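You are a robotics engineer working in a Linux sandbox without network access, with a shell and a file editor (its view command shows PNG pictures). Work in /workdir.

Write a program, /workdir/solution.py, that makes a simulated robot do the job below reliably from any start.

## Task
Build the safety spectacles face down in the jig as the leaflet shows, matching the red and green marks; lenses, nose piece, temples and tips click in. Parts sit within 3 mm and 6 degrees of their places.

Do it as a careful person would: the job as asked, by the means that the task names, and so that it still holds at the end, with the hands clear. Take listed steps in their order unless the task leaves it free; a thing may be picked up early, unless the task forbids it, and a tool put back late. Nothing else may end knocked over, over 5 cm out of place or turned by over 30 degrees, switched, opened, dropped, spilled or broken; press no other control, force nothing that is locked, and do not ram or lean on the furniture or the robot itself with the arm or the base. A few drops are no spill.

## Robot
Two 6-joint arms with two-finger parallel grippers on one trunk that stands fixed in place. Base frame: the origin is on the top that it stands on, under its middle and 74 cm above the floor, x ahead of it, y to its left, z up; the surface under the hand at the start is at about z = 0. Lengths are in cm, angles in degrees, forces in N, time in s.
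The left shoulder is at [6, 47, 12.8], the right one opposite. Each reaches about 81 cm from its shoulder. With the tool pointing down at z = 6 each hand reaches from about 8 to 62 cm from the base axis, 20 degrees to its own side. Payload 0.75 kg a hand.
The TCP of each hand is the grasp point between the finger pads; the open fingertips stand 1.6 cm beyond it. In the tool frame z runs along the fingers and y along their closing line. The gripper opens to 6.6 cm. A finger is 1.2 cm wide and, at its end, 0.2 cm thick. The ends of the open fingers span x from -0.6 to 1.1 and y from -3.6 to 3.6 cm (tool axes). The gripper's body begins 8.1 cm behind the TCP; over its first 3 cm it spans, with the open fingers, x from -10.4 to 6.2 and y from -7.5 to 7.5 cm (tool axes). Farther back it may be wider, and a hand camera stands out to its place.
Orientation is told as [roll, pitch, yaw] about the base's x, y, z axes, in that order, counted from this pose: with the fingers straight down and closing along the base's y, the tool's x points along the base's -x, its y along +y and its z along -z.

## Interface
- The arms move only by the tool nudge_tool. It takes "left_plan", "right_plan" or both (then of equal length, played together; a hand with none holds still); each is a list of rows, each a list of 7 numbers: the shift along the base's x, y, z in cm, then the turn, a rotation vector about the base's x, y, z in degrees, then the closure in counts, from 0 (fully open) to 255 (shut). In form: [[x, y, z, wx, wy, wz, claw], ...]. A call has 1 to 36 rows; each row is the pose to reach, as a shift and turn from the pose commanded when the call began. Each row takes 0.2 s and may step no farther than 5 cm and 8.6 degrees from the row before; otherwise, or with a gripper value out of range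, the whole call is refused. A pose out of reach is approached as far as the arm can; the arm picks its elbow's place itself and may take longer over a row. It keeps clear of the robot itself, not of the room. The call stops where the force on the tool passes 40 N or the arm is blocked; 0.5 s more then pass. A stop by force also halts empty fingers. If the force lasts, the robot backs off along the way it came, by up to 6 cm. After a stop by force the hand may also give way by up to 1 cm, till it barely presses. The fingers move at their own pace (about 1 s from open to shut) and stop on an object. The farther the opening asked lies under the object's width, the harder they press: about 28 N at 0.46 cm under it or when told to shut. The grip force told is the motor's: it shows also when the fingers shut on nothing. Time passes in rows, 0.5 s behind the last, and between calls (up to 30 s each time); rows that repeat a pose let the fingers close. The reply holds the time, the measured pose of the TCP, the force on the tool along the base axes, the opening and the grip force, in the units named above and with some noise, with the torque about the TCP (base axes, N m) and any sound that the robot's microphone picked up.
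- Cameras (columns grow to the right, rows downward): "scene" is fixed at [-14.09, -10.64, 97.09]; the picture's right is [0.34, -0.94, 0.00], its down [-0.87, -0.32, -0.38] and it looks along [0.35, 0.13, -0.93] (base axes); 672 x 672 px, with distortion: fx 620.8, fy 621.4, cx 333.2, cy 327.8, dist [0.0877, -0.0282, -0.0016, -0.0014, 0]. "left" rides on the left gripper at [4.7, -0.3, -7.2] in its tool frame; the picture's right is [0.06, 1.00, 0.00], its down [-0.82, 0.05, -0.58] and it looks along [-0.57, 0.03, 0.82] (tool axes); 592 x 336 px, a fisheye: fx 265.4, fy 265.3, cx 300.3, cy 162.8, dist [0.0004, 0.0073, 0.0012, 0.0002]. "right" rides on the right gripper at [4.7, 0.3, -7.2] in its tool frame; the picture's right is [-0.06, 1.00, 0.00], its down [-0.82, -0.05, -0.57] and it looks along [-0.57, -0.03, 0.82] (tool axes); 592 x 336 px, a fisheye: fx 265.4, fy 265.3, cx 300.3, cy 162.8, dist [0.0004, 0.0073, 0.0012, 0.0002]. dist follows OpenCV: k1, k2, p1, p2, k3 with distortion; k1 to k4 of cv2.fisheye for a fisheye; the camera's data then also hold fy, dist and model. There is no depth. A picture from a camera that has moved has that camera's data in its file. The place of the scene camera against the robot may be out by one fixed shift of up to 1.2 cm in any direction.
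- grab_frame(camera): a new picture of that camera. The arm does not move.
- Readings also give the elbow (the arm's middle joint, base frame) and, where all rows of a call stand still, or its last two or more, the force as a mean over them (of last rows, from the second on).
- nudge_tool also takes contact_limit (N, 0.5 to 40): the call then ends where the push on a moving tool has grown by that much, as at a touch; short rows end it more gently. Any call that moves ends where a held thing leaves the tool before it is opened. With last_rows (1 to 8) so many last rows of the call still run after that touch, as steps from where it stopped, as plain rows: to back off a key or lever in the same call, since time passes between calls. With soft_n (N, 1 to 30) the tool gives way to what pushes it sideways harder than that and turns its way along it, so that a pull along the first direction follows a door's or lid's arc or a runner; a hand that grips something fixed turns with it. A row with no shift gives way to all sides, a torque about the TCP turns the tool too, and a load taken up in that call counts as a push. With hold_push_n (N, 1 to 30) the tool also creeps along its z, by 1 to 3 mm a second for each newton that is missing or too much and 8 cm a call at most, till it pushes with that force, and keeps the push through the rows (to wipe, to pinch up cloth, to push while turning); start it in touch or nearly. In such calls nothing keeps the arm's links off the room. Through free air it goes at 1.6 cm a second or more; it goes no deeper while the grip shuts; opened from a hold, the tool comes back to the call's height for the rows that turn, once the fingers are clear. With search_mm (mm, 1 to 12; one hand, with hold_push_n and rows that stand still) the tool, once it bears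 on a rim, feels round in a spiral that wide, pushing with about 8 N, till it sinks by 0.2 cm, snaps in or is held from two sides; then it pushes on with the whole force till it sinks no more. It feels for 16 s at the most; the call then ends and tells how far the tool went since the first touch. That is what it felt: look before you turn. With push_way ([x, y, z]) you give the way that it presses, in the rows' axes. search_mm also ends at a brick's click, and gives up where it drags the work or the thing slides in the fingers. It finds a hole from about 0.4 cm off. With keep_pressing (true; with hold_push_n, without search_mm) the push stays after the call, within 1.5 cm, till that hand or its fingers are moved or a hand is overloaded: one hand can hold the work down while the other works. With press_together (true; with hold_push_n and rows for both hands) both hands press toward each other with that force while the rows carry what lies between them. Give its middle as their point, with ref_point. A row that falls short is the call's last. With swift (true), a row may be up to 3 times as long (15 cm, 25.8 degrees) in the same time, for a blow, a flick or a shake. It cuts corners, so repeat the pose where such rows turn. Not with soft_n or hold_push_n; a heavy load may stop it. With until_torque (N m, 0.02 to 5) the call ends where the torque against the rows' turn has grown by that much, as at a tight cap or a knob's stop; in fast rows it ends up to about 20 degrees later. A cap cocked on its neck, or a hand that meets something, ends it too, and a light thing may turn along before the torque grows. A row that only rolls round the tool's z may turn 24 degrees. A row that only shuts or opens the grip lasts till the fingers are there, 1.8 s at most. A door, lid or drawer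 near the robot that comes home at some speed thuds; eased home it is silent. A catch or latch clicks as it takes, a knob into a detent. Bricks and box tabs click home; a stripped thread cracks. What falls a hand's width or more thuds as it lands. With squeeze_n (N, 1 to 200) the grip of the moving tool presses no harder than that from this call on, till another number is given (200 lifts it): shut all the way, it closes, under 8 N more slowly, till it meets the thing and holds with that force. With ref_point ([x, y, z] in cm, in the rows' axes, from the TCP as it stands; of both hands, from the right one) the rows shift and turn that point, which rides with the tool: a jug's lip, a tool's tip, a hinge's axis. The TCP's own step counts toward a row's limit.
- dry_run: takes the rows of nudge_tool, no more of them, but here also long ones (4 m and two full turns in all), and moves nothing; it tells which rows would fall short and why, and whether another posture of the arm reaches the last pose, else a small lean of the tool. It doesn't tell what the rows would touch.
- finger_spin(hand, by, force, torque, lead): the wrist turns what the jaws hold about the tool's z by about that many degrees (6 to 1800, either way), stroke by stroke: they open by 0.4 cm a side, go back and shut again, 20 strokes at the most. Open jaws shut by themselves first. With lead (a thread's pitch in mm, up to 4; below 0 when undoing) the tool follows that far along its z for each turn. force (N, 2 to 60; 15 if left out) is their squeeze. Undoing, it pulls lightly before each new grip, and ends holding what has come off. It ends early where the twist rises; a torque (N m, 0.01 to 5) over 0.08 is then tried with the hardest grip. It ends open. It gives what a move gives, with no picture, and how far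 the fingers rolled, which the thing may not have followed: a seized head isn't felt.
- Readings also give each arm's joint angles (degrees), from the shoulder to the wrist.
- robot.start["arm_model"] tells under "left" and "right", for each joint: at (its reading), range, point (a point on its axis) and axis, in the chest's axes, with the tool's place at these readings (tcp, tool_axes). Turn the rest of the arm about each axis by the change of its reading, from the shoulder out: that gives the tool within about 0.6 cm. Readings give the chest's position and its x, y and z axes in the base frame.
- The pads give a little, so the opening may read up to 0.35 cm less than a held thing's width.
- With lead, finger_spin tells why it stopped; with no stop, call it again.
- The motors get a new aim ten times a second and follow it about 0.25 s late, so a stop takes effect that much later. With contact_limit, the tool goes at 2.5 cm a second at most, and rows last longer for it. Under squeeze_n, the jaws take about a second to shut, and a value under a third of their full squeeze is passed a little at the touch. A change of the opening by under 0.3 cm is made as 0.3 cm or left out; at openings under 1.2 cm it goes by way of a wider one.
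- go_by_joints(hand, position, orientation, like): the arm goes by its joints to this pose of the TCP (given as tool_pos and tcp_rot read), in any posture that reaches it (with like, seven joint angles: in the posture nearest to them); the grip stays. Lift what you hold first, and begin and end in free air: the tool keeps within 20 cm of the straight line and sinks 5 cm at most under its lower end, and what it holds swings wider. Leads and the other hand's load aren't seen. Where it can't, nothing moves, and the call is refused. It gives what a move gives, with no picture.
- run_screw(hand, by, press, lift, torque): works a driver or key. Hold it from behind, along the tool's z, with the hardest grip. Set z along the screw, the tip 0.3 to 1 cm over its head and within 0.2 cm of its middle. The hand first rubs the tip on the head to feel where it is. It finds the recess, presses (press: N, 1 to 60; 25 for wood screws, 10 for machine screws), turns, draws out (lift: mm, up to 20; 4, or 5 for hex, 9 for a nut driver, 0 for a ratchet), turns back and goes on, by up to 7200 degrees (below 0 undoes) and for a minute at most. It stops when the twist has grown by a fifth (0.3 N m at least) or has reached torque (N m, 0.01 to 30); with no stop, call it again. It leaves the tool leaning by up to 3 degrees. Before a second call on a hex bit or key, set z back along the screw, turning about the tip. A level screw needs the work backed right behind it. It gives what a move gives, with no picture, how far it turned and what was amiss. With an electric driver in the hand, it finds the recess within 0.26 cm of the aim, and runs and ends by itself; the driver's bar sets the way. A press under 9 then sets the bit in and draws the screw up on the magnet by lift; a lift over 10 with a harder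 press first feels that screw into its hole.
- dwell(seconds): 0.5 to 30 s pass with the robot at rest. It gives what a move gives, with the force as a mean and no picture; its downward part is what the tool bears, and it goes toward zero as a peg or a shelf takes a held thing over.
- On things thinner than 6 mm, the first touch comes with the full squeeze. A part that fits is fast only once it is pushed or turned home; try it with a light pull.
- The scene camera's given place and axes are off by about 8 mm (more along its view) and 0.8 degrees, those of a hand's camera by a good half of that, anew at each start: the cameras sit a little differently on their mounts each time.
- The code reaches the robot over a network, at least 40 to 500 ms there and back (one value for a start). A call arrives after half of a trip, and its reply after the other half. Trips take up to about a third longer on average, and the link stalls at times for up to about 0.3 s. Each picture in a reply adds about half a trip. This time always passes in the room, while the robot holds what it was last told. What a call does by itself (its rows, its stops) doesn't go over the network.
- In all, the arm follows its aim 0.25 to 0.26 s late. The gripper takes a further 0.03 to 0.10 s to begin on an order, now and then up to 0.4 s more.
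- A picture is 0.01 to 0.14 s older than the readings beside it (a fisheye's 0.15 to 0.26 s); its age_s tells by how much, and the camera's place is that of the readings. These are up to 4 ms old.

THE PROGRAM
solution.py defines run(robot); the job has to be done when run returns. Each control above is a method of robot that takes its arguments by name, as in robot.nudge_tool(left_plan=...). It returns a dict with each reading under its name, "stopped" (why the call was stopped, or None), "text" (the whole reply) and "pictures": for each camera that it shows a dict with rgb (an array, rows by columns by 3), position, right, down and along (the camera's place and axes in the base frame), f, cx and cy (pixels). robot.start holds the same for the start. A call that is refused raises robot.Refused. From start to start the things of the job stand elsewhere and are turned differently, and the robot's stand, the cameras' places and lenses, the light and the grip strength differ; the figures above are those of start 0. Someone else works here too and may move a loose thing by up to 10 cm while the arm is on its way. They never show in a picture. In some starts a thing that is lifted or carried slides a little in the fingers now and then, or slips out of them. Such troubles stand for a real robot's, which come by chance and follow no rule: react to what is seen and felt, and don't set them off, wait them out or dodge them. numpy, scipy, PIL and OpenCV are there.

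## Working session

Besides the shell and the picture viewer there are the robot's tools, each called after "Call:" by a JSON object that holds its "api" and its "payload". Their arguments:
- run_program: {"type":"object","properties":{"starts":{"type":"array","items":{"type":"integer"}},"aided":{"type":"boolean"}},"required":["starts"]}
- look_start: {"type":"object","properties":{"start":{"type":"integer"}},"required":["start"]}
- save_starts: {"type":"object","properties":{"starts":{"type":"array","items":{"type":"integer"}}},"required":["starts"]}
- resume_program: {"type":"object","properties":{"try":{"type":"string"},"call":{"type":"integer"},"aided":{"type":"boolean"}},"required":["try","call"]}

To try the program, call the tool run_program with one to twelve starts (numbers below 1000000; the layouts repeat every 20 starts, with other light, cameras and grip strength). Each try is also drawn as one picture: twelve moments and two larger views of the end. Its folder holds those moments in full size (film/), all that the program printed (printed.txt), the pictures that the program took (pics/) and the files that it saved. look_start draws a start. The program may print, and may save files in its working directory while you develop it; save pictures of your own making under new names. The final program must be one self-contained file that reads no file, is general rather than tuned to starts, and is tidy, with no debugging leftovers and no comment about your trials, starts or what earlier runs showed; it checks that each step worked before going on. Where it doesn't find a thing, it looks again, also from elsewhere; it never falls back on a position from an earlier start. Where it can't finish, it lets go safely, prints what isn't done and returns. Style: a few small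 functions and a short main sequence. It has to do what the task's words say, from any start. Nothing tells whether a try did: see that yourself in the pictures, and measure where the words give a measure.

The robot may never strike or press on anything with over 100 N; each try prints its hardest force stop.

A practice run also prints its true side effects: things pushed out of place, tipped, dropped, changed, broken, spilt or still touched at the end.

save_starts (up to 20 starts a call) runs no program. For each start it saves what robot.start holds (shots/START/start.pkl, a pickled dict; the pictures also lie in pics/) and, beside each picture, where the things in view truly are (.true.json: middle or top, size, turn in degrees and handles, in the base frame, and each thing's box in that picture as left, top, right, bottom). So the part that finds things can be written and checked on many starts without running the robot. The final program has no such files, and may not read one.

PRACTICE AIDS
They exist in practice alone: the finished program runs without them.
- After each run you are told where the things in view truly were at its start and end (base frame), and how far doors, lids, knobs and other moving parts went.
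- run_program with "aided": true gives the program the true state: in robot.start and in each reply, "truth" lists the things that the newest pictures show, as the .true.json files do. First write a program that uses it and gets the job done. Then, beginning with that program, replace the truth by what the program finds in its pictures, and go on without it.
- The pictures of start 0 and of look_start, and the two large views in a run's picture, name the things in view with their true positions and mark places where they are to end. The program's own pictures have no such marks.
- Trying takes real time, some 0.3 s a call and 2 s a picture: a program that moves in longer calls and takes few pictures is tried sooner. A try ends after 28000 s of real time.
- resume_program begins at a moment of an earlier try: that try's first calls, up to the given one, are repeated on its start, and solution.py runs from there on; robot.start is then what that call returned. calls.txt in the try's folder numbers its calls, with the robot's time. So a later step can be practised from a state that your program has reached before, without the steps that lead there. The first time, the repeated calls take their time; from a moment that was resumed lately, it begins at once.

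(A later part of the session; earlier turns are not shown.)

Call:
{"api": "run_program", "payload": {"starts": [153,150,147,61], "aided": true}}

```text
start 153: the program crashed; ended at 878 s after 545 calls; force stops 0; side effects: none; picture: runs/048_start153/film.png
truly, at the start (base frame, cm): frame front middle [22.5, 22.0, 3.0], turned -90.0 degrees; side shield middle [22.1, -20.5, 3.2], turned -90.0 degrees; side shield middle [22.1, -25.5, 3.2], turned -90.0 degrees; red-dot lens middle [32.0, 27.0, 2.8], turned -90.0 degrees; red-band temple middle [31.0, -20.5, 6.2], turned -90.0 degrees; ear tip middle [29.9, -30.5, 4.0], turned -90.0 degrees; green-dot lens middle [31.7, 18.6, 2.6], turned -95.0 degrees; green-band temple middle [31.0, -25.5, 6.2], turned -90.0 degrees; ear tip middle [29.9, -35.5, 4.0], turned -90.0 degrees; nose piece middle [2.8, -10.6, 0.8], turned -126.0 degrees; leaflet middle [54.0, -8.5, 13.3], turned -96.0 degrees; steel test ball middle [44.0, 24.0, 1.2], turned -90.0 degrees
truly, at the end (base frame, cm): frame front middle [26.0, -3.0, 3.6], turned -90.0 degrees; side shield middle [22.1, -20.5, 3.2], turned -90.0 degrees; side shield middle [22.1, -25.5, 3.2], turned -90.0 degrees; red-dot lens middle [26.0, 0.8, 3.5], turned -89.0 degrees; red-band temple middle [27.0, 4.2, 8.9], turned -89.0 degrees; ear tip middle [29.9, -30.5, 4.0], turned -90.0 degrees; green-dot lens middle [26.1, -6.7, 3.5], turned -89.0 degrees; green-band temple middle [27.1, -10.2, 8.9], turned -90.0 degrees; ear tip middle [29.9, -35.5, 4.0], turned -90.0 degrees; nose piece middle [26.1, -3.0, 4.0], turned -90.0 degrees; steel test ball middle [44.0, 24.0, 1.2], turned -90.0 degrees; leaflet middle [54.0, -8.5, 13.3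], turned -96.0 degrees
 305   523 HELD BACK right [ -2.81 -15.83  19.91] [  3.1  -11.1    6.64]
 384   627 RELAX nose piece F 17 lead -1.82 steps 1 rise 0.01 F after 2.1
 479   761 RELAX green temple F 13 lead -0.88 steps 1 rise 0.01 F after 4.7
 539   872 RELAX red temple F 13 lead -0.78 steps 1 rise 0.00 F after 0.3
Traceback (most recent call last):
  File "solution.py", line 1873, in run
    raise RuntimeError('staged test only')
RuntimeError: staged test only

start 150: the program crashed; ended at 864 s after 622 calls; force stops 0; side effects: none; picture: runs/048_start150/film.png
truly, at the start (base frame, cm): frame front middle [27.5, 27.0, 3.0], turned -90.0 degrees; side shield middle [27.1, -15.5, 3.2], turned -90.0 degrees; side shield middle [27.1, -20.5, 3.2], turned -90.0 degrees; red-dot lens middle [36.6, 31.9, 2.8], turned -99.0 degrees; red-band temple middle [36.0, -15.5, 6.2], turned -90.0 degrees; ear tip middle [34.9, -25.5, 4.0], turned -90.0 degrees; green-dot lens middle [37.5, 25.1, 2.3], turned -89.0 degrees; green-band temple middle [36.0, -20.5, 6.2], turned -90.0 degrees; ear tip middle [34.9, -30.5, 4.0], turned -90.0 degrees; nose piece middle [40.7, -29.8, 0.8], turned -166.0 degrees; steel test ball middle [49.0, 29.0, 1.2], turned -90.0 degrees; leaflet middle [59.5, 3.3, 13.3], turned -93.0 degrees
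truly, at the end (base frame, cm): frame front middle [30.9, 1.9, 3.6], turned -90.0 degrees; side shield middle [27.1, -15.5, 3.2], turned -90.0 degrees; side shield middle [27.1, -20.5, 3.2], turned -90.0 degrees; red-dot lens middle [30.9, 5.7, 3.5], turned -90.0 degrees; red-band temple middle [31.9, 9.1, 8.9], turned -91.0 degrees; ear tip middle [34.9, -25.5, 4.0], turned -90.0 degrees; green-dot lens middle [31.0, -1.8, 3.5], turned -90.0 degrees; green-band temple middle [32.0, -5.3, 8.9], turned -90.0 degrees; ear tip middle [34.9, -30.5, 4.0], turned -90.0 degrees; nose piece middle [31.0, 1.9, 4.0], turned -90.0 degrees; leaflet middle [59.5, 3.3, 13.3], turned -93.0 degrees; steel test ball middle [49.0, 29.0, 1.2], turned -90.0 degrees
 420   610 RELAX nose piece F 20 lead -3.81 steps 4 rise -0.04 F after 1.4
 529   738 RELAX green temple F 11 lead -0.85 steps 1 rise 0.00 F after 4.1
 616   859 RELAX red temple F 9 lead -1.27 steps 1 rise 0.01 F after 0.9
Traceback (most recent call last):
  File "solution.py", line 1873, in run
    raise RuntimeError('staged test only')
RuntimeError: staged test only

start 147: the program crashed; ended at 405 s after 136 calls; force stops 0; side effects: none; picture: runs/048_start147/film.png
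truly, at the start (base frame, cm): frame front middle [27.5, 32.0, 3.0], turned -90.0 degrees; side shield middle [27.1, -10.5, 3.2], turned -90.0 degrees; side shield middle [27.1, -15.5, 3.2], turned -90.0 degrees; red-dot lens middle [37.0, 37.0, 2.8], turned -90.0 degrees; red-band temple middle [36.0, -10.5, 6.2], turned -90.0 degrees; ear tip middle [34.9, -20.5, 4.0], turned -90.0 degrees; green-dot lens middle [36.3, 28.3, 2.7], turned -94.0 degrees; green-band temple middle [36.0, -15.5, 6.2], turned -90.0 degrees; ear tip middle [34.9, -25.5, 4.0], turned -90.0 degrees; nose piece middle [36.7, 1.9, 1.0], turned -170.0 degrees; leaflet middle [54.8, -3.0, 13.3], turned -75.0 degrees; steel test ball middle [49.0, 34.0, 1.2], turned -90.0 degrees
truly, at the end (base frame, cm): frame front middle [36.0, 15.9, 2.6], turned -89.0 degrees; side shield middle [27.1, -10.5, 3.2], turned -90.0 degrees; side shield middle [27.1, -15.5, 3.2], turned -90.0 degrees; red-dot lens middle [37.0, 37.0, 2.8], turned -90.0 degrees; red-band temple middle [36.0, -10.5, 6.2], turned -90.0 degrees; ear tip middle [34.9, -20.5, 4.0], turned -90.0 degrees; green-dot lens middle [36.3, 28.3, 2.7], turned -94.0 degrees; green-band temple middle [36.0, -15.5, 6.2], turned -90.0 degrees; ear tip middle [34.9, -25.5, 4.0], turned -90.0 degrees; nose piece middle [36.7, 1.9, 1.0], turned -170.0 degrees; steel test ball middle [49.0, 34.0, 1.2], turned -90.0 degrees
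frame: it slipped out of the fingers
frame: there is no room to grip it
frame: there is no room to grip it
frame: there is no room to grip it
frame: there is no room to grip it
frame: there is no room to grip it
frame: there is no room to grip it
frame: there is no room to grip it
frame: there is no room to grip it
frame: there is no room to grip it
frame: there is no room to grip it
frame: there is no room to grip it
Not done: frame, red lens, green lens, nose piece, green temple, red temple, green side shield, red side shield, red side ear tip, green side ear tip
  30    71 HEMMED it slipped out of the fingers
  30    71 TROUBLE frame it slipped out of the fingers
  43    99   take TROUBLE there is no room to grip it
  43    99 TROUBLE frame there is no room to grip it
  51   124   take TROUBLE there is no room to grip it
  51   124 TROUBLE frame there is no room to grip it
  60   155   take TROUBLE there is no room to grip it
  60   155 TROUBLE frame there is no room to grip it
  69   182   take TROUBLE there is no room to grip it
  69   182 TROUBLE frame there is no room to grip it
  79   216   take TROUBLE there is no room to grip it
  79   216 TROUBLE frame there is no room to grip it
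  89   242   take TROUBLE there is no room to grip it
  89   242 TROUBLE frame there is no room to grip it
Traceback (most recent call last):
  File "solution.py", line 1873, in run
    raise RuntimeError('staged test only')
RuntimeError: staged test only

start 61: the program crashed; ended at 806 s after 556 calls; force stops 0; side effects: none; picture: runs/048_start61/film.png
truly, at the start (base frame, cm): frame front middle [27.5, 32.0, 3.0], turned -90.0 degrees; side shield middle [27.1, -10.5, 3.2], turned -90.0 degrees; side shield middle [27.1, -15.5, 3.2], turned -90.0 degrees; red-dot lens middle [36.9, 36.9, 2.8], turned -90.0 degrees; red-band temple middle [36.0, -10.5, 6.2], turned -90.0 degrees; ear tip middle [34.9, -20.5, 4.0], turned -90.0 degrees; green-dot lens middle [36.8, 29.4, 2.4], turned -101.0 degrees; green-band temple middle [36.0, -15.5, 6.2], turned -90.0 degrees; ear tip middle [34.9, -25.5, 4.0], turned -90.0 degrees; nose piece middle [24.8, -0.4, 1.1], turned 101.0 degrees; leaflet middle [57.0, 9.2, 13.3], turned -78.0 degrees; steel test ball middle [49.0, 34.0, 1.2], turned -90.0 degrees
truly, at the end (base frame, cm): frame front middle [31.0, 6.9, 3.6], turned -90.0 degrees; side shield middle [27.1, -10.5, 3.2], turned -90.0 degrees; side shield middle [27.1, -15.5, 3.2], turned -90.0 degrees; red-dot lens middle [31.0, 10.7, 3.5], turned -90.0 degrees; red-band temple middle [32.0, 14.2, 8.9], turned -90.0 degrees; ear tip middle [34.9, -20.5, 4.0], turned -90.0 degrees; green-dot lens middle [31.0, 3.2, 3.5], turned -90.0 degrees; green-band temple middle [32.0, -0.2, 8.9], turned -90.0 degrees; ear tip middle [34.9, -25.5, 4.0], turned -90.0 degrees; nose piece middle [31.0, 7.0, 4.0], turned -91.0 degrees;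 leaflet middle [57.0, 9.2, 13.3], turned -78.0 degrees; steel test ball middle [49.0, 34.0, 1.2], turned -90.0 degrees
 388   597 RELAX nose piece F 19 lead -1.90 steps 2 rise -0.03 F after 1.0
 473   708 RELAX red temple F 12 lead -0.63 steps 1 rise 0.01 F after 7.5
 550   801 RELAX green temple F 13 lead -1.11 steps 2 rise -0.01 F after 4.1
Traceback (most recent call last):
  File "solution.py", line 1873, in run
    raise RuntimeError('staged test only')
RuntimeError: staged test only
```

```bash
cd /workdir && cat src/*.py > solution.py
```

```text
(no output)
```

```bash
cd /workdir && export OMP_NUM_THREADS=1 OPENBLAS_NUM_THREADS=1 && grep 'examine\|recognise' runs/048_start147/log.txt | head -6 | cut -c1-200; ls runs/048_start147/pics | grep png | sed -n 10,16p | tr '\n' ' '; python - <<'EOF'
import cv2,os,numpy as np
d='/workdir/runs/048_start147/pics/'; n=sorted(x for x in os.listdir(d) if x.endswith('png') and 'scene' not in x)
ims=[cv2.imread(d+x) for x in n[8:12]]; cv2.imwrite('/tmp/f147.png',np.vstack([np.hstack(ims[:2]),np.hstack(ims[2:])]))
EOF
```

```text
  43    99   recognise (array([35.67, 16.09,  2.28,  7.52, 54.69,  7.78]), '0.83') fra [ 1.59  7.99  4.72  0.01 -1.07 -0.06] (err [-3.3  -0.8   5.64] tilt 53 yaw -89.0 z 2.6)
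  43    99   examine True fra [ 4.52  8.95 -0.74  7.81 52.63  7.76] (err [ 0.08  0.16 -0.04] tilt 53 yaw -89.0 z 2.6) [32.54 15.11  3.  ]
  51   124   recognise (array([  36.16,   16.2 ,    2.81, -173.62,   50.1 ,    6.83]), '0.73') fra [ 4.52  8.96 -0.75  7.85 52.65  7.78] (err [ 0.1   0.15 -0.05] tilt 53 yaw -89.0 z 2.6)
  51   124   examine True fra [   4.99    9.05   -0.11 -172.31   50.74    7.19] (err [-0.3   0.28 -0.08] tilt 53 yaw -89.0 z 2.6) [35.63 16.07  2.23]
  60   155   recognise (array([35.75, 16.07,  2.46,  6.95, 53.74,  7.48]), '0.82') fra [   4.99    9.05   -0.11 -172.31   50.74    7.19] (err [-0.28  0.29 -0.07] tilt 53 yaw -89.0 z 2.6)
  60   155   examine True fra [ 4.55  8.97 -0.7   7.69 52.3   7.64] (err [0.15 0.18 0.02] tilt 53 yaw -89.0 z 2.6) [36.13 16.16  2.87]
048_left.png 052_left.png 056_left.png 059_left.png 063_left.png 067_left.png 071_left.png 
```

View /tmp/f147.png

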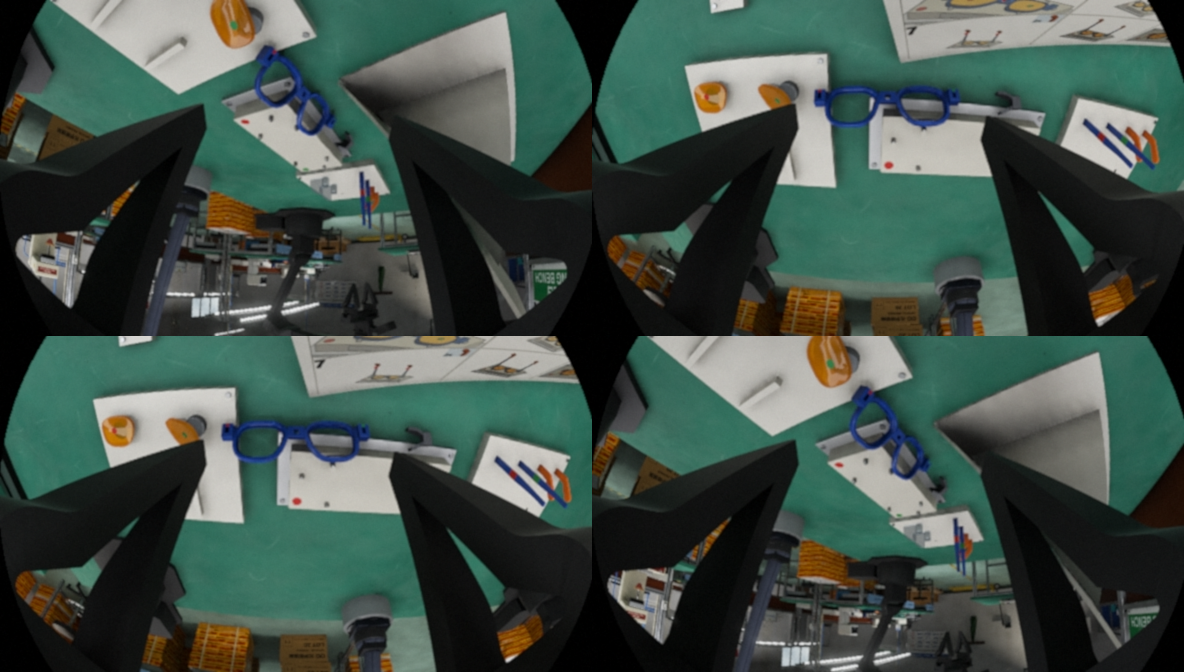

